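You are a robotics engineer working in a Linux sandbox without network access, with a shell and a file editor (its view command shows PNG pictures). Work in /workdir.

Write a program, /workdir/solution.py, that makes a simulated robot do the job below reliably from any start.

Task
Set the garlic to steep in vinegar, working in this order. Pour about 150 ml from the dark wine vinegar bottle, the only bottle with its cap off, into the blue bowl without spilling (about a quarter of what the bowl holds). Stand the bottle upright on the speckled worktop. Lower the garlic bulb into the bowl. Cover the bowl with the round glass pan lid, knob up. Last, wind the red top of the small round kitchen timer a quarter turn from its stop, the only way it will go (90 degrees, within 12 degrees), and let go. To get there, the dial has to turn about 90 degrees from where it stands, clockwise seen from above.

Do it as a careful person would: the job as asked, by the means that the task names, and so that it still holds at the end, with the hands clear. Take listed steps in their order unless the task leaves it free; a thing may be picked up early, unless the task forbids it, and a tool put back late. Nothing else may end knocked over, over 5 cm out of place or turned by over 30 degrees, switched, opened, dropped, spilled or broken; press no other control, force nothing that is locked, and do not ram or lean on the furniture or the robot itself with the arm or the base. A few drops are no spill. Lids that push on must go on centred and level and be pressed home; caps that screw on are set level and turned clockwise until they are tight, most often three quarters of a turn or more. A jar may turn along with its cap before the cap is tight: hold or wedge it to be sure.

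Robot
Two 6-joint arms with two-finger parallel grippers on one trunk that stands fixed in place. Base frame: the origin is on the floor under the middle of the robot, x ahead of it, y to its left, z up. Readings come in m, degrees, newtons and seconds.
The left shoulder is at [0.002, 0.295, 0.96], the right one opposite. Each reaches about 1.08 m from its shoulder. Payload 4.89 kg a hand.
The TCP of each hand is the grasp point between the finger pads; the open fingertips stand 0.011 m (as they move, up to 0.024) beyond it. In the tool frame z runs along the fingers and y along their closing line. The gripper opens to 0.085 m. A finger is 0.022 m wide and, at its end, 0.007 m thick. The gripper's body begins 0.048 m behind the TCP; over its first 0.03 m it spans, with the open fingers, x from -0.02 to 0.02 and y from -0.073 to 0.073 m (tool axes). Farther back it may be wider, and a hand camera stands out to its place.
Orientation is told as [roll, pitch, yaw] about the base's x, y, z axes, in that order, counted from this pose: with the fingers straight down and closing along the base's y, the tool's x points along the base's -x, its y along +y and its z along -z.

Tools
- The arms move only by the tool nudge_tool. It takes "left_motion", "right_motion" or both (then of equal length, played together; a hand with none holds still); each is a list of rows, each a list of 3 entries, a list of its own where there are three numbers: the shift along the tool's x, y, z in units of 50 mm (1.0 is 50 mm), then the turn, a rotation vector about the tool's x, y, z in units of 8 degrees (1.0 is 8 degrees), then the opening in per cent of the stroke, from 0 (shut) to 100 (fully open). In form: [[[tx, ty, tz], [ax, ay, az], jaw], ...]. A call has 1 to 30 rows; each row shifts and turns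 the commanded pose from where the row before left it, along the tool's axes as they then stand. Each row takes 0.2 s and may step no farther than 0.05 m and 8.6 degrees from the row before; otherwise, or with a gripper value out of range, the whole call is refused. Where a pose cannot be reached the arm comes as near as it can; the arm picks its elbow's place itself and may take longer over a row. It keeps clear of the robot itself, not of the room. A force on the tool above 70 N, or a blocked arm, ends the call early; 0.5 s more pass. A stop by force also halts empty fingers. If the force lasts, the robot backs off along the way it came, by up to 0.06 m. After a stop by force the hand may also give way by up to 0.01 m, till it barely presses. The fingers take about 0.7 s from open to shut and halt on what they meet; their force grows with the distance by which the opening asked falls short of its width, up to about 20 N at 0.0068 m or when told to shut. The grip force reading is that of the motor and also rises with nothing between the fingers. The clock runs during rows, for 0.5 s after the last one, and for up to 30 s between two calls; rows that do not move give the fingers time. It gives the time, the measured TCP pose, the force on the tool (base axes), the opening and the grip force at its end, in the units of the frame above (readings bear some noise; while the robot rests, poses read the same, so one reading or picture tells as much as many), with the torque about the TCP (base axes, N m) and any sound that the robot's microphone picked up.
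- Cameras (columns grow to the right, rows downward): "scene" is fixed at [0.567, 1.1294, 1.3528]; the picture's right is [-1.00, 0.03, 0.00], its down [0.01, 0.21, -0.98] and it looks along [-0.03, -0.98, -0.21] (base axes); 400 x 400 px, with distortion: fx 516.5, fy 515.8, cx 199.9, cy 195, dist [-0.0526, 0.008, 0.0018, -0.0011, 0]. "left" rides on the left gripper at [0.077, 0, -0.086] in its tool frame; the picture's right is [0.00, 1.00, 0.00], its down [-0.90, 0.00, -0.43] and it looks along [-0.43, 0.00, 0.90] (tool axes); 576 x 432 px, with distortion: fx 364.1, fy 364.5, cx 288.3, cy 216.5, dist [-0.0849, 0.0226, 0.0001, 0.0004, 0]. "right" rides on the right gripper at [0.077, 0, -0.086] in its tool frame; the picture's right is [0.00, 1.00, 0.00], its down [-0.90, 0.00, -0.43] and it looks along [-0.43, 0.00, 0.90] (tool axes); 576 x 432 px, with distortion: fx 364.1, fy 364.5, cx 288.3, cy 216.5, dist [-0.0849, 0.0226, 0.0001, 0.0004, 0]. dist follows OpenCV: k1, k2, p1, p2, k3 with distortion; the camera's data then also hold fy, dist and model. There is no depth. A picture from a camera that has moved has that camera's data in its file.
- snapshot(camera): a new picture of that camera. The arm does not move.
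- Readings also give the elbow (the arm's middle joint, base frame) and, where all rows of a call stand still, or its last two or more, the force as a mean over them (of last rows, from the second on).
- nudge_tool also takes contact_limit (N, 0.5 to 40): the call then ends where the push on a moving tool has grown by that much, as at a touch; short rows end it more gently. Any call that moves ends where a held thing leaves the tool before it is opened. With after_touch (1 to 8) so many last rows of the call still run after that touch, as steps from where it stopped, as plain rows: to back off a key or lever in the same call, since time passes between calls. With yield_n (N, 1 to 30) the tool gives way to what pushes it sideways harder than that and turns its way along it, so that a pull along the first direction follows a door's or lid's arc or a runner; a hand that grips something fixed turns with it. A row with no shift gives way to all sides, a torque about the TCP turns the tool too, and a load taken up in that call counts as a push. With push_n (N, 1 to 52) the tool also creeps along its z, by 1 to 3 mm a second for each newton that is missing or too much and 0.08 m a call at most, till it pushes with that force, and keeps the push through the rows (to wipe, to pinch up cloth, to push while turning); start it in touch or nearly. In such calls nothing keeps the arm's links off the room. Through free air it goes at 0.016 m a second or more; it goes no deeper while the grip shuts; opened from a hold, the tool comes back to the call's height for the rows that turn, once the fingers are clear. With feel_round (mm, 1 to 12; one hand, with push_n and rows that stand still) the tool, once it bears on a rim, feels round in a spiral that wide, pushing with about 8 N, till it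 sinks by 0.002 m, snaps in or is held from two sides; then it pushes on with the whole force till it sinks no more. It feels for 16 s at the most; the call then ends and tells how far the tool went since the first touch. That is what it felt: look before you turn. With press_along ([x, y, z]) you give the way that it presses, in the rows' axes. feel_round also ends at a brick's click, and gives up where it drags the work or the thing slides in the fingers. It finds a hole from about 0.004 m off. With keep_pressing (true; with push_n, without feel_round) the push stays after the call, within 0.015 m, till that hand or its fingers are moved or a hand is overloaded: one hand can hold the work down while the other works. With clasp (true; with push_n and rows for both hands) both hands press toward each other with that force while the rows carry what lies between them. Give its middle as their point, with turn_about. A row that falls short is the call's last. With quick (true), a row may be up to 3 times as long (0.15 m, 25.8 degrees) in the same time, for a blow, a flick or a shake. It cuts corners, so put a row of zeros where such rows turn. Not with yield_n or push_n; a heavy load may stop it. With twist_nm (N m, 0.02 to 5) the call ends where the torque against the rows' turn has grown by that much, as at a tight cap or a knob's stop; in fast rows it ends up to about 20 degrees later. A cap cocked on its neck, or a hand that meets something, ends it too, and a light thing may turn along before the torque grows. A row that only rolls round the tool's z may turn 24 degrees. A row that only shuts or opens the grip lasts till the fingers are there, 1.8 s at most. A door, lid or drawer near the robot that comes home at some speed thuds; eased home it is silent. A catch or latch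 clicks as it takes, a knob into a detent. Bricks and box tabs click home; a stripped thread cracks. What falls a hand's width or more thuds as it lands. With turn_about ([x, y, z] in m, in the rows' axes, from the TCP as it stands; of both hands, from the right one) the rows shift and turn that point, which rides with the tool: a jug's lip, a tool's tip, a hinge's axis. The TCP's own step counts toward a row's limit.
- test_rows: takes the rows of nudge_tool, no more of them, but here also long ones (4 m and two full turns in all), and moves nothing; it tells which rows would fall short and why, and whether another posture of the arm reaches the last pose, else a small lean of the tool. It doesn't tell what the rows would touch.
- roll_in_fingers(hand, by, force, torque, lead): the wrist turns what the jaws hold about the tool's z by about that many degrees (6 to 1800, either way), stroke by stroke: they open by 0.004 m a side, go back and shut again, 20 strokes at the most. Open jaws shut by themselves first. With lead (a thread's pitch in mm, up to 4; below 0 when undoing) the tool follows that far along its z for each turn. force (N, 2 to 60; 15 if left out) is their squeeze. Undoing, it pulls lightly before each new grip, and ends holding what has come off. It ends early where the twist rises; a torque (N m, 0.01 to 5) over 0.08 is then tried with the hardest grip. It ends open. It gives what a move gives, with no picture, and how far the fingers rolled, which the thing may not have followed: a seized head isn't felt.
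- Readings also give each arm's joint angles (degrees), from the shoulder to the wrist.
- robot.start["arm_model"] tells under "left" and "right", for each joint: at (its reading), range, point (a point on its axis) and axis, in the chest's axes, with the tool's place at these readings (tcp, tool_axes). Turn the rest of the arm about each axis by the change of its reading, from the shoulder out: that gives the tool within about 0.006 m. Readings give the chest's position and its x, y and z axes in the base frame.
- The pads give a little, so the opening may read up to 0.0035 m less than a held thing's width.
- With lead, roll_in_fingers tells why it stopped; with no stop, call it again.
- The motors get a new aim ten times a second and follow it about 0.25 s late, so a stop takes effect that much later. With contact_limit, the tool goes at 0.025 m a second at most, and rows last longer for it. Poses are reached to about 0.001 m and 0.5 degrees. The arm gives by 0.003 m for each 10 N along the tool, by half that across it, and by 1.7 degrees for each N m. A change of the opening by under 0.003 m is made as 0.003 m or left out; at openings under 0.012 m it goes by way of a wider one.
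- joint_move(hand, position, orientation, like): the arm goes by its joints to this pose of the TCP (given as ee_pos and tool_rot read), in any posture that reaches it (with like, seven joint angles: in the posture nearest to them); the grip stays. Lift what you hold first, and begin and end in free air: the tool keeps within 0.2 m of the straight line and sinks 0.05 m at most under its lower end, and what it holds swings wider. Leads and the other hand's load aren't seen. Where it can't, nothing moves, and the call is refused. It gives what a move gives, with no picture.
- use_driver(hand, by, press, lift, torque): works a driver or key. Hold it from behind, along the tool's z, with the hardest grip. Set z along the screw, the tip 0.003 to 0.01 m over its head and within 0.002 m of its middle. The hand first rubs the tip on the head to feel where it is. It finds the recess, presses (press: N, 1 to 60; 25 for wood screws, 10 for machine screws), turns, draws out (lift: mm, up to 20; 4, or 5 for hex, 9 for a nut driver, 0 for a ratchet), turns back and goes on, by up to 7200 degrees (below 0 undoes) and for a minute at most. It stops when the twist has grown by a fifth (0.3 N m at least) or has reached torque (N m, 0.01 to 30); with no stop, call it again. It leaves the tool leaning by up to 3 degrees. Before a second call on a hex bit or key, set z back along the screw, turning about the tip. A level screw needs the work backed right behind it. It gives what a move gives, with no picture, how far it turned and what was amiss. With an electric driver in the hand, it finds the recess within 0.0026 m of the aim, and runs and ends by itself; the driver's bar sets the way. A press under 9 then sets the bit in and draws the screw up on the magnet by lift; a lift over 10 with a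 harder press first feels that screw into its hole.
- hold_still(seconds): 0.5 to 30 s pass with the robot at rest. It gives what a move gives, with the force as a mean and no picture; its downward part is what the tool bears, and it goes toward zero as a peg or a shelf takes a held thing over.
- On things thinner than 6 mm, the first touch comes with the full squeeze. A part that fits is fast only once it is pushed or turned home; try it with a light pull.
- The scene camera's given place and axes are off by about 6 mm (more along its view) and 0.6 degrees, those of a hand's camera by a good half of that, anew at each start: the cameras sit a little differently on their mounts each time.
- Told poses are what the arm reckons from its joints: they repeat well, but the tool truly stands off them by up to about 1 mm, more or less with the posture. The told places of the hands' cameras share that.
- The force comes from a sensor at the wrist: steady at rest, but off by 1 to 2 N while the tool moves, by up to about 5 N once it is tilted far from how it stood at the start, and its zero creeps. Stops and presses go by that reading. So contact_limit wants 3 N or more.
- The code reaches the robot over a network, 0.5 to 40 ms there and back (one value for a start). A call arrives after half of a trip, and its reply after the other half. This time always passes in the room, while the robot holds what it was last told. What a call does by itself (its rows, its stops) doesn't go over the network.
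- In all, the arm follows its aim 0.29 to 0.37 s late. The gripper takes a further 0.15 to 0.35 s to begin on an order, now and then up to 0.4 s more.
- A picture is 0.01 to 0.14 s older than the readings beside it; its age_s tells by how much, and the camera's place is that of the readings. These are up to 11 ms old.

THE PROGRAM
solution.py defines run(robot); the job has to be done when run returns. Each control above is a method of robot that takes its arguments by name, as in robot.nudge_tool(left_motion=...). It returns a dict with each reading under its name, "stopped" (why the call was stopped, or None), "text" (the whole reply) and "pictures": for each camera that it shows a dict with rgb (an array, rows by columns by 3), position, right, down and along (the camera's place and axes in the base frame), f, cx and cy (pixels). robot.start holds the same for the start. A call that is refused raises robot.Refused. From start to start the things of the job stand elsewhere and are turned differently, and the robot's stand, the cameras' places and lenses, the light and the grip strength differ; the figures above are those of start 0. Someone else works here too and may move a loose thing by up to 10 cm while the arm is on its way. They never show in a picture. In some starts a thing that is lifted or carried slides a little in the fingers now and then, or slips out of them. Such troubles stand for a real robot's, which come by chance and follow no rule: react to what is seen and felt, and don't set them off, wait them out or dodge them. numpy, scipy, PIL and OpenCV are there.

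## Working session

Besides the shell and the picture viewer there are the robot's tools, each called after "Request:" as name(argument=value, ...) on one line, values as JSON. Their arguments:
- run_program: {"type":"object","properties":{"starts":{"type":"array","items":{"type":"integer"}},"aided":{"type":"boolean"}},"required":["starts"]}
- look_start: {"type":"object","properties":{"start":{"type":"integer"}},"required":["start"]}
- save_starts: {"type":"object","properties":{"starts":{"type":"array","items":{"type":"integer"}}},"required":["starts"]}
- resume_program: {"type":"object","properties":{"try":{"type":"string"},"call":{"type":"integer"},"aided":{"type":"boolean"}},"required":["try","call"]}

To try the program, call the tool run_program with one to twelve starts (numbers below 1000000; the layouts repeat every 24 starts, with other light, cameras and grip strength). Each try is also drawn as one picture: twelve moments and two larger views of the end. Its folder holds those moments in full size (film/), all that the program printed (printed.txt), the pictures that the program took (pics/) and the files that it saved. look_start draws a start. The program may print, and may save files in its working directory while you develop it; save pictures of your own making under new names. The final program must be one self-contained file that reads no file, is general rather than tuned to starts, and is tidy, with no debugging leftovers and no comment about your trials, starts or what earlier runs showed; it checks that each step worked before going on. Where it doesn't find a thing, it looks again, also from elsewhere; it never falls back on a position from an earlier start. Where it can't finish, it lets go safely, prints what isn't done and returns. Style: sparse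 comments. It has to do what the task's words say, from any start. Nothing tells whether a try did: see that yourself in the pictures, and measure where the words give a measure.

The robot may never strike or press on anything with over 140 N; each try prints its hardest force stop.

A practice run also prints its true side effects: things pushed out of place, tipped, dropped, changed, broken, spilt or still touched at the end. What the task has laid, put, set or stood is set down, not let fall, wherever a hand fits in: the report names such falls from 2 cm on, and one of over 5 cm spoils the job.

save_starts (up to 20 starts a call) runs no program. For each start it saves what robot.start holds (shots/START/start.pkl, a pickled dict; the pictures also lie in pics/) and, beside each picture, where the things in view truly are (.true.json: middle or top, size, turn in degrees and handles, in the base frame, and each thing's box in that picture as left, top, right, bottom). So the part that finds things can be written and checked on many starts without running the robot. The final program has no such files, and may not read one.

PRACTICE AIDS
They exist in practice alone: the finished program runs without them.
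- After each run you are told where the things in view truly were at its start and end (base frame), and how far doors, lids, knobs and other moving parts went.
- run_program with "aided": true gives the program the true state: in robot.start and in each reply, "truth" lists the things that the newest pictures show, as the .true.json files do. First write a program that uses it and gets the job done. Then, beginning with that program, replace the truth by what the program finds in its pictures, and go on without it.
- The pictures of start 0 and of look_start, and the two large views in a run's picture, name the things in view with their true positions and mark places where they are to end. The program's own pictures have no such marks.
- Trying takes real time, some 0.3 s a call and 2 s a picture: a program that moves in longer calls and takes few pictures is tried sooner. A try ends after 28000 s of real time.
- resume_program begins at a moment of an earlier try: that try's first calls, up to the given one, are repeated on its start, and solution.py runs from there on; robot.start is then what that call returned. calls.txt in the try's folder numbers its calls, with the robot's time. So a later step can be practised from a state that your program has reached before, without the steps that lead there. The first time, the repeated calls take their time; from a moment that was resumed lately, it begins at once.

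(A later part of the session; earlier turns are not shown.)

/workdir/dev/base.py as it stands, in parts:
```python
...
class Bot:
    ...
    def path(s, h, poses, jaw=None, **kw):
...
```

Request:
run_program(starts=[3,5,10,12,15,18], aided=true)

```text
start 3: the program ran to its end; ended at 48 s after 34 calls; force stops 0; side effects: none; picture: runs/007_start3/film.png
truly, at the start (base frame, m): wine vinegar bottle middle [0.804, 0.11, 1.071], turned -159.0 degrees; cereal bowl middle [0.485, -0.145, 0.979], turned 4.0 degrees; corner worktop top [0.68, -0.24, 0.945], turned -90.0 degrees; garlic bulb middle [0.762, 0.025, 0.973], turned -90.0 degrees; saucepan lid middle [0.5, 0.04, 0.974], turned -90.0 degrees; dial middle [0.443, -0.424, 0.993], turned to 0.0 degrees (shut 0.0, open 355.0); mixer lid middle [0.72, -0.37, 1.26], turned -90.0 degrees; mixer jug middle [0.668, -0.37, 1.129], turned -90.0 degrees; kitchen timer middle [0.443, -0.424, 0.962], turned -179.0 degrees
truly, at the end (base frame, m): wine vinegar bottle middle [0.804, 0.11, 1.071], turned -159.0 degrees; cereal bowl middle [0.485, -0.145, 0.979], turned 4.0 degrees; garlic bulb middle [0.762, 0.025, 0.973], turned -90.0 degrees; saucepan lid middle [0.5, 0.04, 0.974], turned -90.0 degrees; dial middle [0.443, -0.424, 0.993], turned to 0.0 degrees (shut 0.0, open 355.0); cider vinegar bottle middle [0.876, 0.115, 1.059], turned -99.0 degrees; walnut oil bottle middle [0.822, 0.01, 1.075], turned -134.0 degrees; cider vinegar bottle cap middle [0.876, 0.115, 1.166], turned -99.0 degrees; bicarbonate lid middle [0.728, -0.05, 1.061], turned -162.0 degrees; walnut oil bottle cap middle [0.822, 0.01, 1.195], turned -134.0 degrees; bicarbonate tub middle [0.728, -0.05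, 1.004], turned -162.0 degrees; balsamic vinegar bottle middle [0.944, 0.108, 1.078], turned 112.0 degrees; sunflower oil bottle middle [0.904, 0.0, 1.084], turned -138.0 degrees; balsamic vinegar bottle cap middle [0.944, 0.108, 1.199], turned 112.0 degrees; olive oil bottle middle [0.846, -0.095, 1.087], turned -98.0 degrees; sunflower oil bottle cap middle [0.904, 0.0, 1.215], turned -138.0 degrees
truly, parts that move: dial turns from 0 (shut) to 355 (open) degrees: 0 at the start, 0 to 0 on the way, 0 at the end; mixer dial turns from 0 (shut) to 90 (open) degrees: 0 at the start, 0 to 0 on the way, 0 at the end; top corner unit drawer slides from 0 (shut) to 475 (open) mm: 0 at the start, 0 to 0 on the way, 0 at the end; back large ring knob turns from 0 (shut) to 150 (open) degrees: 0 at the start, 0 to 0 on the way, 0 at the end

start 5: the program ran to its end; ended at 47 s after 34 calls; force stops 0; side effects: none; picture: runs/007_start5/film.png
truly, at the start (base frame, m): wine vinegar bottle middle [0.72, 0.119, 1.071], turned 18.0 degrees; cereal bowl middle [0.56, -0.14, 0.979], turned -90.0 degrees; garlic bulb middle [0.762, 0.025, 0.973], turned -90.0 degrees; saucepan lid middle [0.477, 0.051, 0.974], turned 172.0 degrees; dial middle [0.417, -0.38, 0.993], turned to 0.0 degrees (shut 0.0, open 355.0); mixer lid middle [0.72, -0.37, 1.26], turned -90.0 degrees; mixer jug middle [0.668, -0.37, 1.129], turned -90.0 degrees; mixer dial middle [0.529, -0.43, 0.989], turned to 0.0 degrees (shut 0.0, open 90.0); kitchen timer middle [0.417, -0.38, 0.962], turned 50.0 degrees; jug mixer plug middle [0.47, -0.628, 1.1], turned -180.0 degrees; back large ring knob middle [0.39, 0.195, 0.872], turned to 0.0 degrees (shut 0.0, open 150.0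); jug mixer middle [0.694, -0.37, 1.101], turned -90.0 degrees; bicarbonate lid middle [0.728, -0.05, 1.061], turned -162.0 degrees; jug mixer cord middle [0.523, -0.584, 0.972]; back small ring knob middle [0.39, 0.31, 0.872], turned to 0.0 degrees (shut 0.0, open 150.0); walnut oil bottle cap middle [0.822, 0.01, 1.195], turned -134.0 degrees
truly, at the end (base frame, m): wine vinegar bottle middle [0.72, 0.119, 1.071], turned 18.0 degrees; cereal bowl middle [0.56, -0.14, 0.979], turned -90.0 degrees; garlic bulb middle [0.762, 0.025, 0.973], turned -90.0 degrees; saucepan lid middle [0.477, 0.051, 0.974], turned 172.0 degrees; dial middle [0.417, -0.38, 0.993], turned to 0.0 degrees (shut 0.0, open 355.0); bicarbonate lid middle [0.728, -0.05, 1.061], turned -162.0 degrees; bicarbonate tub middle [0.728, -0.05, 1.004], turned -162.0 degrees; walnut oil bottle middle [0.822, 0.01, 1.075], turned -134.0 degrees; cider vinegar bottle middle [0.876, 0.115, 1.059], turned -99.0 degrees; mixer lid middle [0.72, -0.37, 1.26], turned -90.0 degrees; mixer jug middle [0.668, -0.37, 1.129], turned -90.0 degrees; kitchen timer middle [0.417, -0.38, 0.962], turned 50.0 degrees; mixer dial middle [0.529, -0.43, 0.989], turned to 0.0 degrees (shut 0.0, open 90.0); jug mixer plug middle [0.47, -0.628, 1.1], turned -180.0 degrees; back large ring knob middle [0.39, 0.195, 0.872], turned to 0.0 degrees (shut 0.0, open 150.0); sunflower oil bottle middle [0.904, 0.0, 1.084], turned -138.0 degrees
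truly, parts that move: dial turns from 0 (shut) to 355 (open) degrees: 0 at the start, 0 to 0 on the way, 0 at the end; mixer dial turns from 0 (shut) to 90 (open) degrees: 0 at the start, 0 to 0 on the way, 0 at the end; back large ring knob turns from 0 (shut) to 150 (open) degrees: 0 at the start, 0 to 0 on the way, 0 at the end; back small ring knob turns from 0 (shut) to 150 (open) degrees: 0 at the start, 0 to 0 on the way, 0 at the end; top corner unit drawer slides from 0 (shut) to 475 (open) mm: 0 at the start, 0 to 0 on the way, 0 at the end; oven temperature dial turns from 0 (shut) to 260 (open) degrees: 0 at the start, 0 to 0 on the way, 0 at the end

start 10: the program ran to its end; ended at 46 s after 34 calls; force stops 0; side effects: none; picture: runs/007_start10/film.png
truly, at the start (base frame, m): wine vinegar bottle middle [0.854, 0.06, 1.071], turned -159.0 degrees; cereal bowl middle [0.64, -0.201, 0.979], turned 2.0 degrees; corner worktop top [0.73, -0.29, 0.945], turned -90.0 degrees; garlic bulb middle [0.721, -0.012, 0.973], turned 75.0 degrees; saucepan lid middle [0.562, 0.013, 0.974], turned -78.0 degrees; dial middle [0.477, -0.331, 0.993], turned to 0.0 degrees (shut 0.0, open 355.0); back large ring knob middle [0.44, 0.145, 0.872], turned to 0.0 degrees (shut 0.0, open 150.0); back small ring knob middle [0.44, 0.26, 0.872], turned to 0.0 degrees (shut 0.0, open 150.0); kitchen timer middle [0.477, -0.331, 0.962], turned 170.0 degrees
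truly, at the end (base frame, m): wine vinegar bottle middle [0.854, 0.06, 1.071], turned -159.0 degrees; cereal bowl middle [0.64, -0.201, 0.979], turned 2.0 degrees; corner worktop top [0.73, -0.29, 0.945], turned -90.0 degrees; garlic bulb middle [0.721, -0.012, 0.973], turned 75.0 degrees; saucepan lid middle [0.562, 0.013, 0.974], turned -78.0 degrees; dial middle [0.477, -0.331, 0.993], turned to 0.0 degrees (shut 0.0, open 355.0); cider vinegar bottle middle [0.926, 0.065, 1.059], turned -99.0 degrees; walnut oil bottle middle [0.872, -0.04, 1.075], turned -134.0 degrees; cider vinegar bottle cap middle [0.926, 0.065, 1.166], turned -99.0 degrees; bicarbonate lid middle [0.778, -0.1, 1.061], turned -162.0 degrees; walnut oil bottle cap middle [0.872, -0.04, 1.195], turned -134.0 degrees; bicarbonate tub middle [0.778, -0.1, 1.004], turned -162.0 degrees; balsamic vinegar bottle middle [0.994, 0.058, 1.078], turned 112.0 degrees; sunflower oil bottle middle [0.954, -0.05, 1.084], turned -138.0 degrees; balsamic vinegar bottle cap middle [0.994, 0.058, 1.199], turned 112.0 degrees; olive oil bottle middle [0.896, -0.145, 1.087], turned -98.0 degrees
truly, parts that move: dial turns from 0 (shut) to 355 (open) degrees: 0 at the start, 0 to 0 on the way, 0 at the end; back large ring knob turns from 0 (shut) to 150 (open) degrees: 0 at the start, 0 to 0 on the way, 0 at the end; back small ring knob turns from 0 (shut) to 150 (open) degrees: 0 at the start, 0 to 0 on the way, 0 at the end; mixer dial turns from 0 (shut) to 90 (open) degrees: 0 at the start, 0 to 0 on the way, 0 at the end; top corner unit drawer slides from 0 (shut) to 475 (open) mm: 0 at the start, 0 to 0 on the way, 0 at the end

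start 12: the program ran to its end; ended at 49 s after 34 calls; force stops 0; side effects: none; picture: runs/007_start12/film.png
truly, at the start (base frame, m): wine vinegar bottle middle [0.669, 0.09, 1.071], turned -153.0 degrees; cereal bowl middle [0.56, -0.14, 0.979], turned -90.0 degrees; corner worktop top [0.68, -0.24, 0.945], turned -90.0 degrees; garlic bulb middle [0.762, 0.025, 0.973], turned -90.0 degrees; saucepan lid middle [0.5, 0.04, 0.974], turned -90.0 degrees; dial middle [0.423, -0.215, 0.993], turned to 0.0 degrees (shut 0.0, open 355.0); front large ring knob middle [0.39, 0.54, 0.872], turned to 0.0 degrees (shut 0.0, open 150.0); front small ring knob middle [0.39, 0.425, 0.872], turned to 0.0 degrees (shut 0.0, open 150.0); kitchen timer middle [0.423, -0.215, 0.962], turned 117.0 degrees; mixer lid middle [0.72, -0.37, 1.26], turned -90.0 degrees; back small ring knob middle [0.39, 0.31, 0.872], turned to 0.0 degrees (shut 0.0, open 150.0); mixer jug middle [0.667, -0.37, 1.129], turned -90.0 degrees
truly, at the end (base frame, m): wine vinegar bottle middle [0.669, 0.09, 1.071], turned -153.0 degrees; cereal bowl middle [0.56, -0.14, 0.979], turned -90.0 degrees; corner worktop top [0.68, -0.24, 0.945], turned -90.0 degrees; garlic bulb middle [0.762, 0.025, 0.973], turned -90.0 degrees; saucepan lid middle [0.5, 0.04, 0.974], turned -90.0 degrees; dial middle [0.423, -0.215, 0.993], turned to 0.0 degrees (shut 0.0, open 355.0); bicarbonate lid middle [0.728, -0.05, 1.061], turned -162.0 degrees; bicarbonate tub middle [0.728, -0.05, 1.004], turned -162.0 degrees; walnut oil bottle middle [0.822, 0.01, 1.075], turned -134.0 degrees; mixer lid middle [0.72, -0.37, 1.26], turned -90.0 degrees; mixer jug middle [0.667, -0.37, 1.129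], turned -90.0 degrees; walnut oil bottle cap middle [0.822, 0.01, 1.195], turned -134.0 degrees; cider vinegar bottle middle [0.876, 0.115, 1.059], turned -99.0 degrees; mixer dial middle [0.529, -0.43, 0.989], turned to 0.0 degrees (shut 0.0, open 90.0); jug mixer plug middle [0.47, -0.628, 1.1], turned 180.0 degrees; cider vinegar bottle cap middle [0.876, 0.115, 1.166], turned -99.0 degrees
truly, parts that move: dial turns from 0 (shut) to 355 (open) degrees: 0 at the start, 0 to 0 on the way, 0 at the end; front large ring knob turns from 0 (shut) to 150 (open) degrees: 0 at the start, 0 to 0 on the way, 0 at the end; front small ring knob turns from 0 (shut) to 150 (open) degrees: 0 at the start, 0 to 0 on the way, 0 at the end; back small ring knob turns from 0 (shut) to 150 (open) degrees: 0 at the start, 0 to 0 on the way, 0 at the end; mixer dial turns from 0 (shut) to 90 (open) degrees: 0 at the start, 0 to 0 on the way, 0 at the end; top corner unit drawer slides from 0 (shut) to 475 (open) mm: 0 at the start, 0 to 0 on the way, 0 at the end

start 15: the program ran to its end; ended at 49 s after 34 calls; force stops 0; side effects: none; picture: runs/007_start15/film.png
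truly, at the start (base frame, m): wine vinegar bottle middle [0.877, 0.118, 1.071], turned 180.0 degrees; cereal bowl middle [0.66, -0.14, 0.979], turned -90.0 degrees; corner worktop top [0.78, -0.24, 0.945], turned -90.0 degrees; garlic bulb middle [0.792, 0.114, 0.973], turned 75.0 degrees; saucepan lid middle [0.578, 0.058, 0.974], turned 85.0 degrees; dial middle [0.514, -0.24, 0.993], turned to 0.0 degrees (shut 0.0, open 355.0); kitchen timer middle [0.514, -0.24, 0.962], turned -11.0 degrees; back large ring knob middle [0.49, 0.195, 0.872], turned to 0.0 degrees (shut 0.0, open 150.0)
truly, at the end (base frame, m): wine vinegar bottle middle [0.877, 0.118, 1.071], turned 180.0 degrees; cereal bowl middle [0.66, -0.14, 0.979], turned -90.0 degrees; garlic bulb middle [0.792, 0.114, 0.973], turned 75.0 degrees; saucepan lid middle [0.578, 0.058, 0.974], turned 85.0 degrees; dial middle [0.514, -0.24, 0.993], turned to 0.0 degrees (shut 0.0, open 355.0); cider vinegar bottle middle [0.976, 0.115, 1.059], turned -99.0 degrees; walnut oil bottle middle [0.922, 0.01, 1.075], turned -134.0 degrees; bicarbonate lid middle [0.828, -0.05, 1.061], turned -162.0 degrees; cider vinegar bottle cap middle [0.976, 0.115, 1.166], turned -99.0 degrees; bicarbonate tub middle [0.828, -0.05, 1.004], turned -162.0 degrees; walnut oil bottle cap middle [0.922, 0.01, 1.195], turned -134.0 degrees; balsamic vinegar bottle middle [1.044, 0.108, 1.078], turned 112.0 degrees; sunflower oil bottle middle [1.004, 0.0, 1.084], turned -138.0 degrees; olive oil bottle middle [0.946, -0.095, 1.087], turned -98.0 degrees; sunflower oil bottle cap middle [1.004, 0.0, 1.215], turned -138.0 degrees; olive oil bottle cap middle [0.946, -0.095, 1.218], turned -98.0 degrees
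truly, parts that move: dial turns from 0 (shut) to 355 (open) degrees: 0 at the start, 0 to 0 on the way, 0 at the end; back large ring knob turns from 0 (shut) to 150 (open) degrees: 0 at the start, 0 to 0 on the way, 0 at the end; mixer dial turns from 0 (shut) to 90 (open) degrees: 0 at the start, 0 to 0 on the way, 0 at the end; top corner unit drawer slides from 0 (shut) to 475 (open) mm: 0 at the start, 0 to 0 on the way, 0 at the end; back small ring knob turns from 0 (shut) to 150 (open) degrees: 0 at the start, 0 to 0 on the way, 0 at the end; oven temperature dial turns from 0 (shut) to 260 (open) degrees: 0 at the start, 0 to 0 on the way, 0 at the end

start 18: the program ran to its end; ended at 48 s after 34 calls; force stops 0; side effects: none; picture: runs/007_start18/film.png
truly, at the start (base frame, m): wine vinegar bottle middle [0.762, 0.116, 1.071], turned -81.0 degrees; cereal bowl middle [0.471, -0.146, 0.979], turned 0.0 degrees; corner worktop top [0.68, -0.24, 0.945], turned -90.0 degrees; garlic bulb middle [0.63, -0.118, 0.973], turned -162.0 degrees; saucepan lid middle [0.503, 0.068, 0.974], turned -172.0 degrees; dial middle [0.463, -0.426, 0.993], turned to 0.0 degrees (shut 0.0, open 355.0); front large ring knob middle [0.39, 0.54, 0.872], turned to 0.0 degrees (shut 0.0, open 150.0); mixer lid middle [0.72, -0.37, 1.26], turned -90.0 degrees; front small ring knob middle [0.39, 0.425, 0.872], turned to 0.0 degrees (shut 0.0, open 150.0); mixer jug middle [0.667, -0.37, 1.129], turned -90.0 degrees; jug mixer plug middle [0.47, -0.628, 1.1], turned 180.0 degrees; mixer dial middle [0.529, -0.43, 0.989], turned to 0.0 degrees (shut 0.0, open 90.0); kitchen timer middle [0.463, -0.426, 0.962], turned 147.0 degrees; back small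 ring knob middle [0.39, 0.31, 0.872], turned to 0.0 degrees (shut 0.0, open 150.0)
truly, at the end (base frame, m): wine vinegar bottle middle [0.762, 0.116, 1.071], turned -81.0 degrees; cereal bowl middle [0.471, -0.146, 0.979], turned 0.0 degrees; corner worktop top [0.68, -0.24, 0.945], turned -90.0 degrees; garlic bulb middle [0.63, -0.118, 0.973], turned -162.0 degrees; saucepan lid middle [0.503, 0.068, 0.974], turned -172.0 degrees; dial middle [0.463, -0.426, 0.993], turned to 0.0 degrees (shut 0.0, open 355.0); cider vinegar bottle middle [0.876, 0.115, 1.059], turned -99.0 degrees; walnut oil bottle middle [0.822, 0.01, 1.075], turned -134.0 degrees; bicarbonate lid middle [0.728, -0.05, 1.061], turned -162.0 degrees; cider vinegar bottle cap middle [0.876, 0.115, 1.166], turned -99.0 degrees; bicarbonate tub middle [0.728, -0.05, 1.004], turned -162.0 degrees; walnut oil bottle cap middle [0.822, 0.01, 1.195], turned -134.0 degrees; balsamic vinegar bottle middle [0.944, 0.108, 1.078], turned 112.0 degrees; mixer lid middle [0.72, -0.37, 1.26], turned -90.0 degrees; sunflower oil bottle middle [0.904, 0.0, 1.084], turned -138.0 degrees; mixer jug middle [0.667, -0.37, 1.129], turned -90.0 degrees
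truly, parts that move: dial turns from 0 (shut) to 355 (open) degrees: 0 at the start, 0 to 0 on the way, 0 at the end; front large ring knob turns from 0 (shut) to 150 (open) degrees: 0 at the start, 0 to 0 on the way, 0 at the end; front small ring knob turns from 0 (shut) to 150 (open) degrees: 0 at the start, 0 to 0 on the way, 0 at the end; mixer dial turns from 0 (shut) to 90 (open) degrees: 0 at the start, 0 to 0 on the way, 0 at the end; back small ring knob turns from 0 (shut) to 150 (open) degrees: 0 at the start, 0 to 0 on the way, 0 at the end; top corner unit drawer slides from 0 (shut) to 475 (open) mm: 0 at the start, 0 to 0 on the way, 0 at the end; back large ring knob turns from 0 (shut) to 150 (open) degrees: 0 at the start, 0 to 0 on the way, 0 at the end
```

```bash
cd /workdir
cat > dev/p0_head.py <<'E'
"""Pour vinegar into the bowl, add the garlic, cover the bowl and wind the timer."""
import cv2
import numpy as np
from scipy import ndimage
from scipy.optimize import least_squares, minimize
from scipy.spatial.transform import Rotation

UP = np.array([0., 0., 1.])

# The part of the room that is mapped: its corner and its size in 1 mm cells.
MAP_CORNER = np.array([.28, -.72])
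MAP_CELLS = (800, 1000)


class Trouble(Exception):
    """A step cannot be done."""


def turn(vector):
    return Rotation.from_rotvec(vector).as_matrix()


def turn_between(a, b):
    """Rotation vector, in the axes of a, that takes a to b."""
    return Rotation.from_matrix(a.T @ b).as_rotvec()


def bearing(degrees):
    angle = np.radians(degrees)
    return np.stack([np.cos(angle), np.sin(angle), np.zeros_like(angle)], -1)


def at(xy, z):
    xy = np.asarray(xy, float)[..., :2]
    return np.concatenate([xy, np.broadcast_to(z, xy.shape[:-1])[..., None]], -1)


def map_points(step=1):
    cells = np.mgrid[:MAP_CELLS[0]:step, :MAP_CELLS[1]:step]
    return np.moveaxis(cells, 0, -1) / 1000 + MAP_CORNER


def blur(image, sigma):
    return cv2.GaussianBlur(image, (0, 0), sigma)


def disc(radius):
    return cv2.getStructuringElement(cv2.MORPH_ELLIPSE, (2 * radius + 1,) * 2)
E
cat > dev/p1_view.py <<'E'


# Pictures

class View:
    """A picture of a hand camera and where it was taken from."""

    def __init__(self, picture, hand, opening, mount):
        self.hand = hand
        self.rgb = picture['rgb'].astype(np.float32)
        self.grey = np.log(self.rgb.mean(2) + 12)
        self.lens = np.array([[picture['f'], 0, picture['cx']], [0, picture['fy'], picture['cy']], [0, 0, 1]])
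        self.dist = np.array(picture['dist'], float)
        self.told = np.array(picture['position']), np.column_stack([picture[k] for k in ('right', 'down', 'along')])
        self.mount(mount)
        rows, columns = np.mgrid[:self.rgb.shape[0], :self.rgb.shape[1]]
        aside = abs(columns - picture['cx']) / picture['f'] - 4.2 * opening
        below = (rows - picture['cy']) / picture['fy'] + 1.6 * (.085 - opening)
        self.hidden = (aside > -.06) & (below > .12 + np.clip(aside - .12, 0, .17))

    def mount(self, error):
        position, axes = self.told
        self.position, self.axes = position + axes @ error[:3], axes @ turn(error[3:])

    def project(self, points):
        x, y, depth = np.moveaxis((points - self.position) @ self.axes, -1, 0)
        ahead = depth > .7 * np.hypot(x, y)
        x, y = (np.where(ahead, v, 9) / np.where(ahead, depth, 1) for v in (x, y))
        k1, k2, p1, p2, k3 = self.dist
        r2 = np.minimum(x * x + y * y, 2)
        radial = 1 + r2 * (k1 + r2 * (k2 + r2 * k3))
        return (self.lens[0, 0] * (x * radial + 2 * p1 * x * y + p2 * (r2 + 2 * x * x)) + self.lens[0, 2],
                self.lens[1, 1] * (y * radial + 2 * p2 * x * y + p1 * (r2 + 2 * y * y)) + self.lens[1, 2])

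    def sample(self, image, points):
        """The image's values at points of the room; NaN where the picture doesn't show them."""
        shape = points.shape[:-1]
        u, v = (np.resize(a, (a.size // 1024 + 1, 1024)).astype(np.float32) for a in self.project(points))
        image = image.astype(np.float32)
        image[self.hidden] = np.nan
        values = cv2.remap(image, u, v, cv2.INTER_LINEAR, borderValue=(np.nan,) * 4)
        return values.reshape(-1, *image.shape[2:])[:int(np.prod(shape))].reshape(shape + image.shape[2:])

    def speckle(self, top):
        """The fine pattern of the map's plane at this height, and where it is in the picture."""
        flat = self.sample(self.grey, at(map_points(), top))
        fine = blur(flat, .9) - blur(flat, 2.5)
        return np.nan_to_num(fine), np.isfinite(fine)


def match_speckle(first, second, top):
    """Pairs of map points at which two speckle() patterns show the same spot."""
    (a, seen_a), (b, seen_b) = first, second
    half, reach = 13, 13
    shared = cv2.erode((seen_a & seen_b).astype(np.uint8), np.ones((2 * half + 1,) * 2))
    margin = half + reach
    pairs = []
    for i in range(margin, MAP_CELLS[0] - margin, 24):
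        for j in range(margin, MAP_CELLS[1] - margin, 24):
            patch = a[i - half:i + half + 1, j - half:j + half + 1]
            if not shared[i, j] or patch.std() < .015:
                continue
            fit = cv2.matchTemplate(b[i - margin:i + margin + 1, j - margin:j + margin + 1], patch, cv2.TM_CCOEFF_NORMED)
            u, v = np.unravel_index(fit.argmax(), fit.shape)
            if fit[u, v] < .6 or min(u, v) == 0 or max(u, v) == 2 * reach or (fit > .7 * fit[u, v]).sum() > 22:
                continue
            shift = [k - reach + (lo - hi) / (2 * (lo + hi - 2 * fit[u, v]) - 1e-9)
                     for k, lo, hi in ((u, fit[u - 1, v], fit[u + 1, v]), (v, fit[u, v - 1], fit[u, v + 1]))]
            pairs.append([(i, j), (i + shift[0], j + shift[1])])
    return at(np.reshape(pairs, (-1, 2, 2)) / 1000 + MAP_CORNER, top)


def worktop_height(first, second):
    heights = np.arange(.84, 1.05, .015)
    counts = np.array([len(match_speckle(first.speckle(z), second.speckle(z), z)) for z in heights])
    if counts.max() < 8:
        raise Trouble('the speckled worktop is not in sight')
    best = counts > .6 * counts.max()
    return np.average(heights[best], weights=counts[best])


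def calibrate(views, top):
    """The worktop's height and each camera's error on its mount, from the speckle seen in all views."""
    unknowns = np.r_[top, np.zeros(12)]
    spread = np.r_[.05, np.tile([.002] * 3 + [.005] * 3, 2)]
    guess = unknowns.copy()

    def apply(values):
        mounts = {'left': values[1:7], 'right': values[7:]}
        for view in views:
            view.mount(mounts[view.hand])
        return values[0], mounts

    def landing(view, rays, height):
        rays = rays @ view.axes.T
        return view.position[:2] + rays[:, :2] * (height - view.position[2]) / rays[:, 2:]

    for _ in range(2):
        top = unknowns[0]
        patterns = [view.speckle(top) for view in views]
        links = []
        for i, a in enumerate(views):
            for j, b in enumerate(views[:i]):
                pairs = match_speckle(patterns[i], patterns[j], top)
                if len(pairs) >= 4:
                    links.append((a, (pairs[:, 0] - a.position) @ a.axes, b, (pairs[:, 1] - b.position) @ b.axes))

        def misfit(values):
            height = apply(values)[0]
            gaps = [(landing(a, rays_a, height) - landing(b, rays_b, height)).ravel() / .0007
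                    for a, rays_a, b, rays_b in links]
            gaps = [np.arcsinh(gap) * min(1, np.sqrt(12 / len(gap))) for gap in gaps]
            return np.concatenate(gaps + [(values - guess) / spread])

        unknowns = least_squares(misfit, unknowns, x_scale=spread).x
        top, mounts = apply(unknowns)
    return top, mounts


def bare_worktop(views, top):
    """The map cells in which two views from different places show the same speckle."""
    patterns = [view.speckle(top) for view in views]
    power = [blur(a * a, 3) for a, _ in patterns]
    bare = np.zeros(MAP_CELLS, np.uint8)
    for i, (a, _) in enumerate(patterns):
        for j, (b, _) in enumerate(patterns[:i]):
            if np.linalg.norm(views[i].position - views[j].position) > .05:
                alike = blur(a * b, 3) / np.sqrt((power[i] + 1e-4) * (power[j] + 1e-4))
                agree = cv2.morphologyEx((alike > .62).astype(np.uint8), cv2.MORPH_OPEN, disc(3))
                _, labels, stats, _ = cv2.connectedComponentsWithStats(agree)
                bare |= (stats[:, cv2.CC_STAT_AREA] > 450)[labels] & agree
    return cv2.morphologyEx(bare, cv2.MORPH_CLOSE, disc(3)) > 0
E
cat > dev/t.py <<'E'
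import pickle,glob,os,sys,time
ns={}
def lib():
    for f in sorted(glob.glob('/workdir/dev/p[0-9]_*.py')): exec(compile(open(f).read(),f,'exec'),ns)
    return ns
globals().update(lib())
np.set_printoptions(precision=4,suppress=True,linewidth=160)
SUR=['La','Lb','Lt','Lc','Ld','Ra','Rb','Rc']
def load(d,names=None):
    V={};T={}
    for f in sorted(glob.glob(d+'/*.pkl'),key=os.path.getmtime):
        n=os.path.basename(f)[:-4]
        if n=='cal' or (names and n not in names): continue
        p=pickle.load(open(f,'rb')); s=p['state']
        h=min(('left','right'),key=lambda h:np.linalg.norm(np.array(s[h+'_ee_pos'])-p['position']))
        V[n]=View(p,h,s[h+'_opening'],np.zeros(6)); V[n].state=s
        V[n].truth={t['name']:t for t in p['truth'] or []}
        for k,t in V[n].truth.items(): T.setdefault(k,t)
    return V,T
def loadcal(d,fresh=False):
    V,T=load(d)
    if fresh or not os.path.exists(d+'/cal.pkl'):
        top=worktop_height(V['La'],V['Lb']); print('top0',top)
        top,m=calibrate([V[n] for n in SUR if n in V],top)
        bare=bare_worktop([V[n] for n in SUR if n in V],top)
        pickle.dump((top,m,bare),open(d+'/cal.pkl','wb'))
    top,m,bare=pickle.load(open(d+'/cal.pkl','rb'))
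    for v in V.values(): v.mount(m[v.hand])
    return V,T,top,m,bare
def save(im,f='/workdir/dev/m.png'): cv2.imwrite(f,np.ascontiguousarray(np.nan_to_num(im).clip(0,255).astype(np.uint8)[...,::-1]))
def tile(ims,c):
    ims=list(ims)
    while len(ims)%c: ims.append(ims[0]*0)
    return np.vstack([np.hstack(ims[i:i+c]) for i in range(0,len(ims),c)])
RUNS=sorted(glob.glob('/workdir/runs/007_*'))
E
cat > dev/c1.py <<'E'
from t import *
ims=[]
for d in RUNS:
    t0=time.time(); V,T,top,m,bare=loadcal(d,True)
    print(d[-7:],round(top,4),[np.r_[v[:3]*1e3,np.degrees(v[3:])].round(2) for v in m.values()],round(time.time()-t0,1))
    im=np.nan_to_num(V['La'].sample(V['La'].rgb,at(map_points(),top))); im[...,1]+=bare*90
    ims.append(im[80:720,40:940:])
save(cv2.resize(tile(ims,3),None,fx=.6,fy=.6,interpolation=cv2.INTER_AREA))
E
cd dev; python3 c1.py
```

```text
top0 0.9371527777777778
start10 0.9439 [array([-0.76,  6.11,  3.68, -0.16, -0.13,  0.02]), array([ 1.81,  1.13,  1.25, -0.26,  0.4 ,  0.28])] 7.3
top0 0.9517132867132867
start12 0.945 [array([-1.74, -2.97,  5.46, -0.18, -0.3 , -0.06]), array([-1.52,  1.1 , -8.31,  0.08,  0.13,  0.11])] 6.7
top0 0.943787878787879
start15 0.9448 [array([-3.17,  0.96,  2.44, -0.18,  0.17, -0.27]), array([ 3.17,  0.07, -0.93, -0.09, -0.09, -0.03])] 6.8
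top0 0.943969465648855
start18 0.9446 [array([-2.24,  2.58,  8.02, -0.25, -0.01,  0.29]), array([ 2.03, -4.12, -5.28, -0.13, -0.01, -0.04])] 6.9
top0 0.9369729729729731
_start3 0.9452 [array([ 3.38,  3.65,  3.91, -0.08,  0.15, -0.3 ]), array([ 3.35,  1.42,  1.47, -0.18, -0.05, -0.1 ])] 6.8
top0 0.9517207792207792
_start5 0.9473 [array([ 1.76, -0.94, -4.19,  0.23,  0.13,  0.12]), array([ 1.01,  0.55, -6.67, -0.35,  0.29,  0.18])] 7.0
```

View /workdir/dev/m.png

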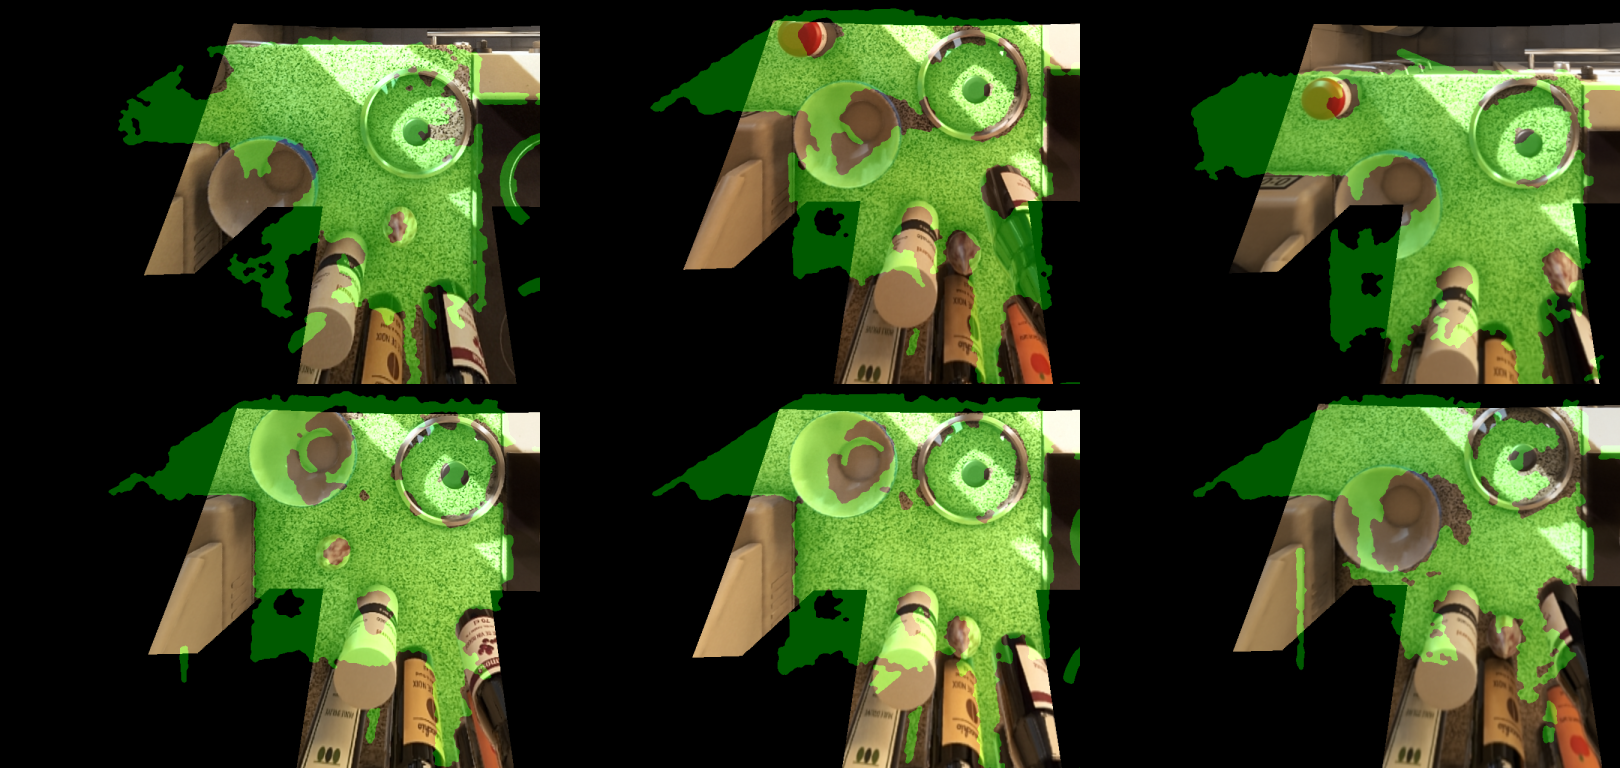

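```bash
cd /workdir/dev; cat > c2.py <<'E'
from t import *
for d in [RUNS[5],RUNS[0]]:
    V,T,top,m,bare=loadcal(d)
    N=SUR+['w','l1','b0','b1','t1']
    P={n:V[n].speckle(top) for n in N}
    for a in ['La','Lt','Rb']:
        s=''
        for b in N:
            if a==b: continue
            p=match_speckle(P[a],P[b],top)
            if len(p)>3:
                g=(p[:,1]-p[:,0])[:,:2]*1e3; md=np.median(g,0); s+=f' {b}:{len(p)} ({md[0]:.1f},{md[1]:.1f})±{np.median(np.linalg.norm(g-md,axis=1)):.1f}'
        print(a,s)
E
python3 c2.py
```

```text
La  Lb:82 (2.0,-0.2)±0.2 Lt:52 (0.0,-0.2)±0.4 Lc:20 (0.5,4.9)±0.4 Ld:71 (1.0,3.1)±0.2 Ra:47 (0.3,0.3)±0.5 Rb:91 (1.2,-0.1)±0.3 Rc:61 (0.0,0.3)±0.3 w:69 (1.5,1.5)±0.4 l1:86 (0.6,0.7)±0.1 b0:28 (0.2,4.7)±0.3 b1:13 (-0.4,4.2)±0.6
Lt  La:53 (-0.1,0.2)±0.4 Lb:37 (2.1,0.0)±0.3 Lc:37 (1.3,6.3)±1.3 Ld:45 (1.2,3.6)±0.5 Ra:14 (0.7,0.8)±0.4 Rb:41 (1.2,0.1)±0.2 Rc:30 (0.2,1.5)±0.7 w:30 (1.9,2.5)±0.4 l1:36 (1.2,1.1)±0.5 b0:43 (0.6,6.3)±1.5 b1:15 (-0.2,5.1)±1.2
Rb  La:97 (-1.2,0.0)±0.4 Lb:56 (0.8,0.0)±0.2 Lt:42 (-1.2,-0.1)±0.3 Lc:16 (-0.3,5.3)±0.8 Ld:36 (-0.1,3.3)±0.2 Ra:84 (-0.8,-0.4)±0.2 Rc:99 (-1.0,0.2)±0.3 w:146 (0.2,1.1)±0.3 l1:61 (-0.6,0.8)±0.3 b0:20 (-1.0,5.1)±0.6 b1:8 (-1.0,4.7)±0.3 t1:14 (-1.1,-1.7)±0.1
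La  Lb:105 (1.7,0.1)±0.5 Lt:109 (0.5,0.7)±0.3 Lc:64 (1.2,0.2)±0.3 Ld:100 (1.5,-0.1)±0.5 Ra:75 (0.9,0.7)±0.4 Rb:129 (1.1,1.0)±0.7 Rc:101 (0.9,-0.2)±0.6 w:82 (1.2,2.1)±0.4 l1:89 (-0.1,1.3)±0.3 b0:25 (0.7,0.4)±0.2 b1:7 (0.4,-0.0)±0.2 t1:18 (0.7,1.4)±0.2
Lt  La:105 (-0.5,-0.7)±0.3 Lb:75 (1.1,-0.6)±0.3 Lc:79 (0.6,-0.3)±0.2 Ld:78 (1.1,-0.6)±0.3 Ra:46 (0.6,-0.3)±0.3 Rb:77 (0.6,0.0)±0.4 Rc:50 (0.4,-1.1)±0.3 w:49 (0.7,1.1)±0.2 l1:64 (-0.6,0.6)±0.2 b0:37 (-0.2,-0.0)±0.1 b1:11 (-0.6,-0.9)±0.5 t1:6 (0.4,-0.0)±0.1
Rb  La:133 (-1.1,-0.9)±0.7 Lb:68 (0.3,-0.4)±0.4 Lt:77 (-0.6,-0.0)±0.4 Lc:37 (-0.1,-0.2)±0.5 Ld:43 (-0.0,-0.4)±0.3 Ra:103 (0.1,-0.5)±0.2 Rc:130 (-0.1,-1.3)±0.1 w:113 (0.3,0.9)±0.3 l1:53 (-1.2,0.7)±0.2 b0:15 (-1.4,0.1)±0.3 b1:4 (-1.9,-0.3)±0.1 t1:29 (0.3,-0.4)±0.4
```

```bash
cd /workdir/dev; cat > c3.py <<'E'
from t import *
for d in [RUNS[5],RUNS[0],RUNS[1]]:
    V,T,top,m,bare=loadcal(d)
    N=SUR+['w','l1','b0','b1','t1']; views=[V[n] for n in N]
    P=[v.speckle(top) for v in views]; links=[]
    for i,a in enumerate(views):
        for j,b in enumerate(views[:i]):
            p=match_speckle(P[i],P[j],top)[::2]
            if len(p)>=4: links.append((a,(p[:,0]-a.position)@a.axes,b,(p[:,1]-b.position)@b.axes))
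    def landing(view, rays, height):
        rays = rays @ view.axes.T
        return view.position[:2] + rays[:, :2] * (height - view.position[2]) / rays[:, 2:]
    sp=np.r_[.05,np.tile([.004]*3+[.005]*3,2),np.tile([.0006]*3+[.0025]*3,len(N))]
    def f(x):
        for i,v in enumerate(views): v.mount((x[1:7] if v.hand=='left' else x[7:13])+x[13+6*i:19+6*i])
        g=[np.arcsinh((landing(a,ra,top+x[0])-landing(b,rb,top+x[0])).ravel()/.0003) for a,ra,b,rb in links]
        return np.concatenate(g+[x/sp])
    s=least_squares(f,np.r_[0,m['left'],m['right'],np.zeros(6*len(N))],x_scale=sp,max_nfev=15); x=s.x
    fm=lambda v:np.r_[v[:3]*1e3,np.degrees(v[3:])].round(2)
    print(d,round(top+x[0],4),fm(x[1:7]),fm(x[7:13]),np.median(abs(s.fun))*.3)
    for i,n in enumerate(N):
        e=x[13+6*i:19+6*i]; R=views[i].told[1]; p=pickle.load(open(f'{d}/{n}.pkl','rb')); print('  ',n,fm(np.r_[R@e[:3],R@e[3:]]),p['age_s'])
E
python3 c3.py
```

```text
/workdir/runs/007_start5 0.9453 [ 2.19 -2.34 -1.57  0.07  0.23  0.15] [ 3.8   2.46 -5.25 -0.08  0.07  0.09] 0.05898778120373646
   La [-0.03 -0.39 -0.4   0.09 -0.02 -0.02] 0.098
   Lb [-0.31  0.32  0.51  0.12  0.28 -0.06] 0.096
   Lt [ 0.34  0.15 -0.8   0.33 -0.15  0.18] 0.09
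   Lc [-0.3   0.05 -0.1  -0.14 -0.02 -0.12] 0.076
   Ld [-0.09 -0.69 -0.28  0.06  0.19 -0.02] 0.1
   Ra [-0.37  0.52  0.35  0.03 -0.04 -0.07] 0.087
   Rb [ 0.23 -0.42  0.02  0.11  0.01  0.01] 0.096
   Rc [ 0.65 -0.17 -0.37  0.03 -0.03  0.05] 0.085
   w [-0.23  0.29  0.05 -0.16  0.04  0.01] 0.096
   l1 [-0.13  0.11  0.33  0.08  0.14 -0.05] 0.078
   b0 [-0.11 -0.04  0.27 -0.11  0.05 -0.15] 0.09
   b1 [ 0.09  0.01  0.14 -0.05  0.09 -0.09] 0.08
   t1 [0.26 0.26 0.27 0.01 0.05 0.01] 0.102
/workdir/runs/007_start10 0.9445 [-0.88  7.57  5.36 -0.08 -0.11 -0.06] [ 3.13  2.64  2.44 -0.15  0.39  0.01] 0.06051089572355749
   La [-0.57 -0.26 -0.25  0.18 -0.05 -0.05] 0.119
   Lb [-0.02 -0.04  1.09  0.14  0.25 -0.04] 0.112
   Lt [-0.52 -0.3   0.1   0.03  0.    0.04] 0.089
   Lc [ 0.33 -0.2  -0.47 -0.01  0.06 -0.07] 0.122
   Ld [ 0.39  0.53 -0.43  0.04  0.11  0.07] 0.12
   Ra [-0.58  0.69 -0.02  0.02 -0.1   0.01] 0.123
   Rb [ 0.27 -0.14  0.44 -0.06  0.04 -0.01] 0.114
   Rc [ 0.53 -0.15 -0.31  0.18  0.    0.11] 0.115
   w [-0.01  0.08  0.1  -0.1   0.06 -0.  ] 0.117
   l1 [-0.27  0.1   0.38  0.02  0.05  0.03] 0.102
   b0 [-0.16 -0.37 -0.02  0.03  0.03  0.03] 0.102
   b1 [ 0.3  -0.01 -0.54  0.01  0.05  0.06] 0.102
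   t1 [ 0.33  0.07 -0.08  0.    0.03  0.01] 0.103
/workdir/runs/007_start12 0.9445 [-2.34 -2.69  6.74 -0.12 -0.21 -0.01] [-0.68  1.43 -7.34  0.05  0.01  0.1 ] 0.047459961964783165
   La [ 0.04 -0.2  -0.08 -0.01 -0.1   0.  ] 0.039
   Lb [-0.39 -0.06  0.54 -0.04 -0.07  0.03] 0.042
   Lt [-0.19 -0.1  -0.05 -0.03 -0.1   0.  ] 0.023
   Lc [ 0.43  0.04 -0.56 -0.02 -0.03 -0.02] 0.038
   Ld [ 0.11 -0.27 -0.12  0.    0.01  0.01] 0.025
   Ra [-0.55  0.5   0.18 -0.02 -0.06  0.02] 0.052
   Rb [ 0.11 -0.17 -0.05 -0.02  0.01 -0.06] 0.048
   Rc [ 0.45  0.05 -0.46 -0.01  0.07  0.03] 0.055
   w [-0.02  0.04  0.2   0.01 -0.01  0.  ] 0.043
   l1 [-0.18  0.28 -0.04 -0.06 -0.08  0.01] 0.05
   b0 [ 0.12  0.13  0.23 -0.01 -0.03  0.  ] 0.021
   b1 [-0.3  -0.16 -0.22 -0.02 -0.12 -0.01] 0.052
   t1 [ 0.38 -0.09  0.43 -0.01  0.01 -0.01] 0.036
```

```bash
cd /workdir/dev
python3 - <<'E'
s=open('p1_view.py').read()
a=s.index('def calibrate'); b=s.index('def bare_worktop')
s=s[:a]+'''def calibrate(views, top):
    """The worktop's height and each camera's error on its mount, from the speckle seen in all views."""
    spread = np.r_[.05, np.tile([.004] * 3 + [.005] * 3, 2), np.tile([.0004] * 3 + [.0012] * 3, len(views))]
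    guess = np.r_[top, np.zeros(len(spread) - 1)]

    def apply(values):
        mounts = {'left': values[1:7], 'right': values[7:13]}
        for view, own in zip(views, values[13:].reshape(-1, 6)):
            view.mount(mounts[view.hand] + own)
        return values[0], mounts

    def landing(view, rays, height):
        rays = rays @ view.axes.T
        return view.position[:2] + rays[:, :2] * (height - view.position[2]) / rays[:, 2:]

    def misfit(values):
        height = apply(values)[0]
        gaps = [(landing(a, rays_a, height) - landing(b, rays_b, height)).ravel() for a, rays_a, b, rays_b in links]
        return np.concatenate([np.arcsinh(gap / .0003) for gap in gaps] + [(values - guess) / spread])

    unknowns = guess
    for _ in range(2):
        patterns = [view.speckle(top) for view in views]
        links = []
        for i, a in enumerate(views):
            for j, b in enumerate(views[:i]):
                pairs = match_speckle(patterns[i], patterns[j], top)
                if len(pairs) >= 5:
                    links.append((a, (pairs[:, 0] - a.position) @ a.axes, b, (pairs[:, 1] - b.position) @ b.axes))
        unknowns = least_squares(misfit, unknowns, x_scale=spread, max_nfev=25).x
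        top, mounts = apply(unknowns)
    return top, mounts


'''+s[b:]
s=s.replace("return np.nan_to_num(fine), np.isfinite(fine)","return .1 * np.tanh(np.nan_to_num(fine) / .1), np.isfinite(fine)")
s=s.replace('''    def speckle(self, top):''','''    @functools.cache
    def edges(self, sigma):
        """Edge strength times the cosine and sine of twice the edge normal's angle."""
        image = blur(np.log(self.rgb + 15), sigma)
        gx, gy = (sigma * cv2.Sobel(image, cv2.CV_32F, *axis) / 8 for axis in ((1, 0), (0, 1)))
        power = (gx * gx + gy * gy).mean(2)
        doubled = np.dstack([(gx * gx - gy * gy).mean(2), 2 * (gx * gy).mean(2)])
        return doubled / ((power + 1e-5) ** .5 * (power + .06 ** 2) ** .35 * .06 ** .3)[..., None]

    def follows(self, outline, offsets, sigma):
        """How well edges run along an outline, for each of its offsets: the sum and the share in sight."""
        points, tangents = outline
        middle = points + offsets.mean(0)
        du, dv = np.subtract(self.project(middle + 1e-4 * tangents), self.project(middle))
        angle = 2 * np.arctan2(du, -dv)
        edges = self.sample(self.edges(sigma), points + offsets[:, None])
        agree = edges[..., 0] * np.cos(angle) + edges[..., 1] * np.sin(angle)
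        return np.nan_to_num(agree).mean(1), np.isfinite(agree).mean(1)

    def speckle(self, top):''')
open('p1_view.py','w').write(s)
s=open('p0_head.py').read().replace("import cv2\n","import functools\n\nimport cv2\n",1); open('p0_head.py','w').write(s)
s=open('t.py').read()
s=s.replace("pickle.dump((top,m,bare),","pickle.dump((top,m,bare,{n:(V[n].position,V[n].axes) for n in SUR if n in V}),").replace("top,m,bare=pickle.load","top,m,bare,own=pickle.load").replace("    return V,T,top,m,bare","    for n,(p,a) in own.items(): V[n].position,V[n].axes=p,a\n    return V,T,top,m,bare")
open('t.py','w').write(s)
E
cat > p2_find.py <<'E'


def spheroid_outline(centre, radius, half_height, eye, count=90):
    """Points and tangents of the outline of a spheroid; a flat one is a level ring."""
    scale = np.array([radius, radius, max(half_height, 1e-5)])
    sight = (eye - centre) / scale
    distance = np.linalg.norm(sight)
    across = np.cross(sight, [.01, 1, 0])
    plane = np.array([across, np.cross(sight / distance, across)]) / np.linalg.norm(across)
    ring = bearing(np.arange(count) * 360 / count)[:, :2]
    points = ring @ plane * np.sqrt(1 - distance ** -2) + sight / distance ** 2
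    return centre + points * scale, (ring[:, ::-1] * [-1, 1]) @ plane * scale / radius
E
cat > c4.py <<'E'
from t import *
D=[loadcal(d,True) for d in RUNS]
print([round(d[2],4) for d in D])
def scan(name,views,rs,hs,c=0):
    S=np.zeros((len(hs),len(rs)))
    g=np.array([(a,b,0) for a in(-.0007,0,.0007) for b in(-.0007,0,.0007)])
    for V,T,top,m,bare in D:
        for n in views:
            v=V[n]; xy=T[name]['centre']
            for i,h in enumerate(hs):
                for j,r in enumerate(rs):
                    S[i,j]+=v.follows(spheroid_outline(at(xy,.945+h),r,c,v.position),g,.8)[0].max()
    S/=len(D)*len(views); pk=(S==ndimage.maximum_filter(S,3))
    print(name,c,sorted([(round(S[i,j],2),round(float(rs[j]),4),round(float(hs[i]),4)) for i,j in zip(*np.nonzero(pk))],reverse=True)[:4])
A=lambda a,b,s:np.arange(a,b,s)
scan('cereal bowl',['w','Rb','La','Ld'],A(.069,.078,.0007),A(.061,.072,.001))
scan('saucepan lid',['l1','La','Lb','Rb'],A(.073,.093,.001),A(0,.022,.0015))
scan('saucepan lid',['l1','La','Lb','Rb'],A(.018,.023,.0005),A(.046,.059,.001),.006)
scan('dial',['t1','Ra','Rc'],A(.026,.034,.0007),A(.042,.058,.001),.005)
for c in (.018,.022): scan('garlic bulb',['La','Lt','Ld','b0'],A(.023,.029,.0007),A(.017,.028,.001),c)
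ims=[]
for V,T,top,m,bare in D:
    im=np.nan_to_num(V['Lt'].sample(V['Lt'].rgb,at(map_points(),top))); im[...,1]+=bare*70; im=np.ascontiguousarray(im)
    for n,r in [('garlic bulb',26),('wine vinegar bottle',39),('bicarbonate tub',34),('walnut oil bottle',31),('cider vinegar bottle',28),('cereal bowl',75)]:
        if n in T: c=((np.array(T[n]['centre'][:2])-MAP_CORNER)*1000).round().astype(int); cv2.circle(im,(int(c[1]),int(c[0])),r,(255,0,255),1)
    ims.append(im[250:720,420:940])
save(tile(ims,3))
E
python3 c4.py | sed 's/np.float64//g'
```

```text
top0 0.9372272727272727
top0 0.9516206896551725
top0 0.9440500000000001
top0 0.9440116279069768
top0 0.936910994764398
top0 0.951513157894737
[(0.9441), (0.9441), (0.944), (0.9441), (0.9443), (0.9458)]
cereal bowl 0 [((0.74), 0.0725, 0.07)]
saucepan lid 0 [((0.92), 0.079, 0.0105), ((0.86), 0.09, 0.009), ((0.79), 0.081, 0.015)]
saucepan lid 0.006 [((0.83), 0.02, 0.054)]
dial 0.005 [((0.85), 0.0302, 0.052), ((0.67), 0.0281, 0.056), ((0.6), 0.0323, 0.043)]
garlic bulb 0.018 [((0.72), 0.0272, 0.02)]
garlic bulb 0.022 [((0.79), 0.0272, 0.02)]
```

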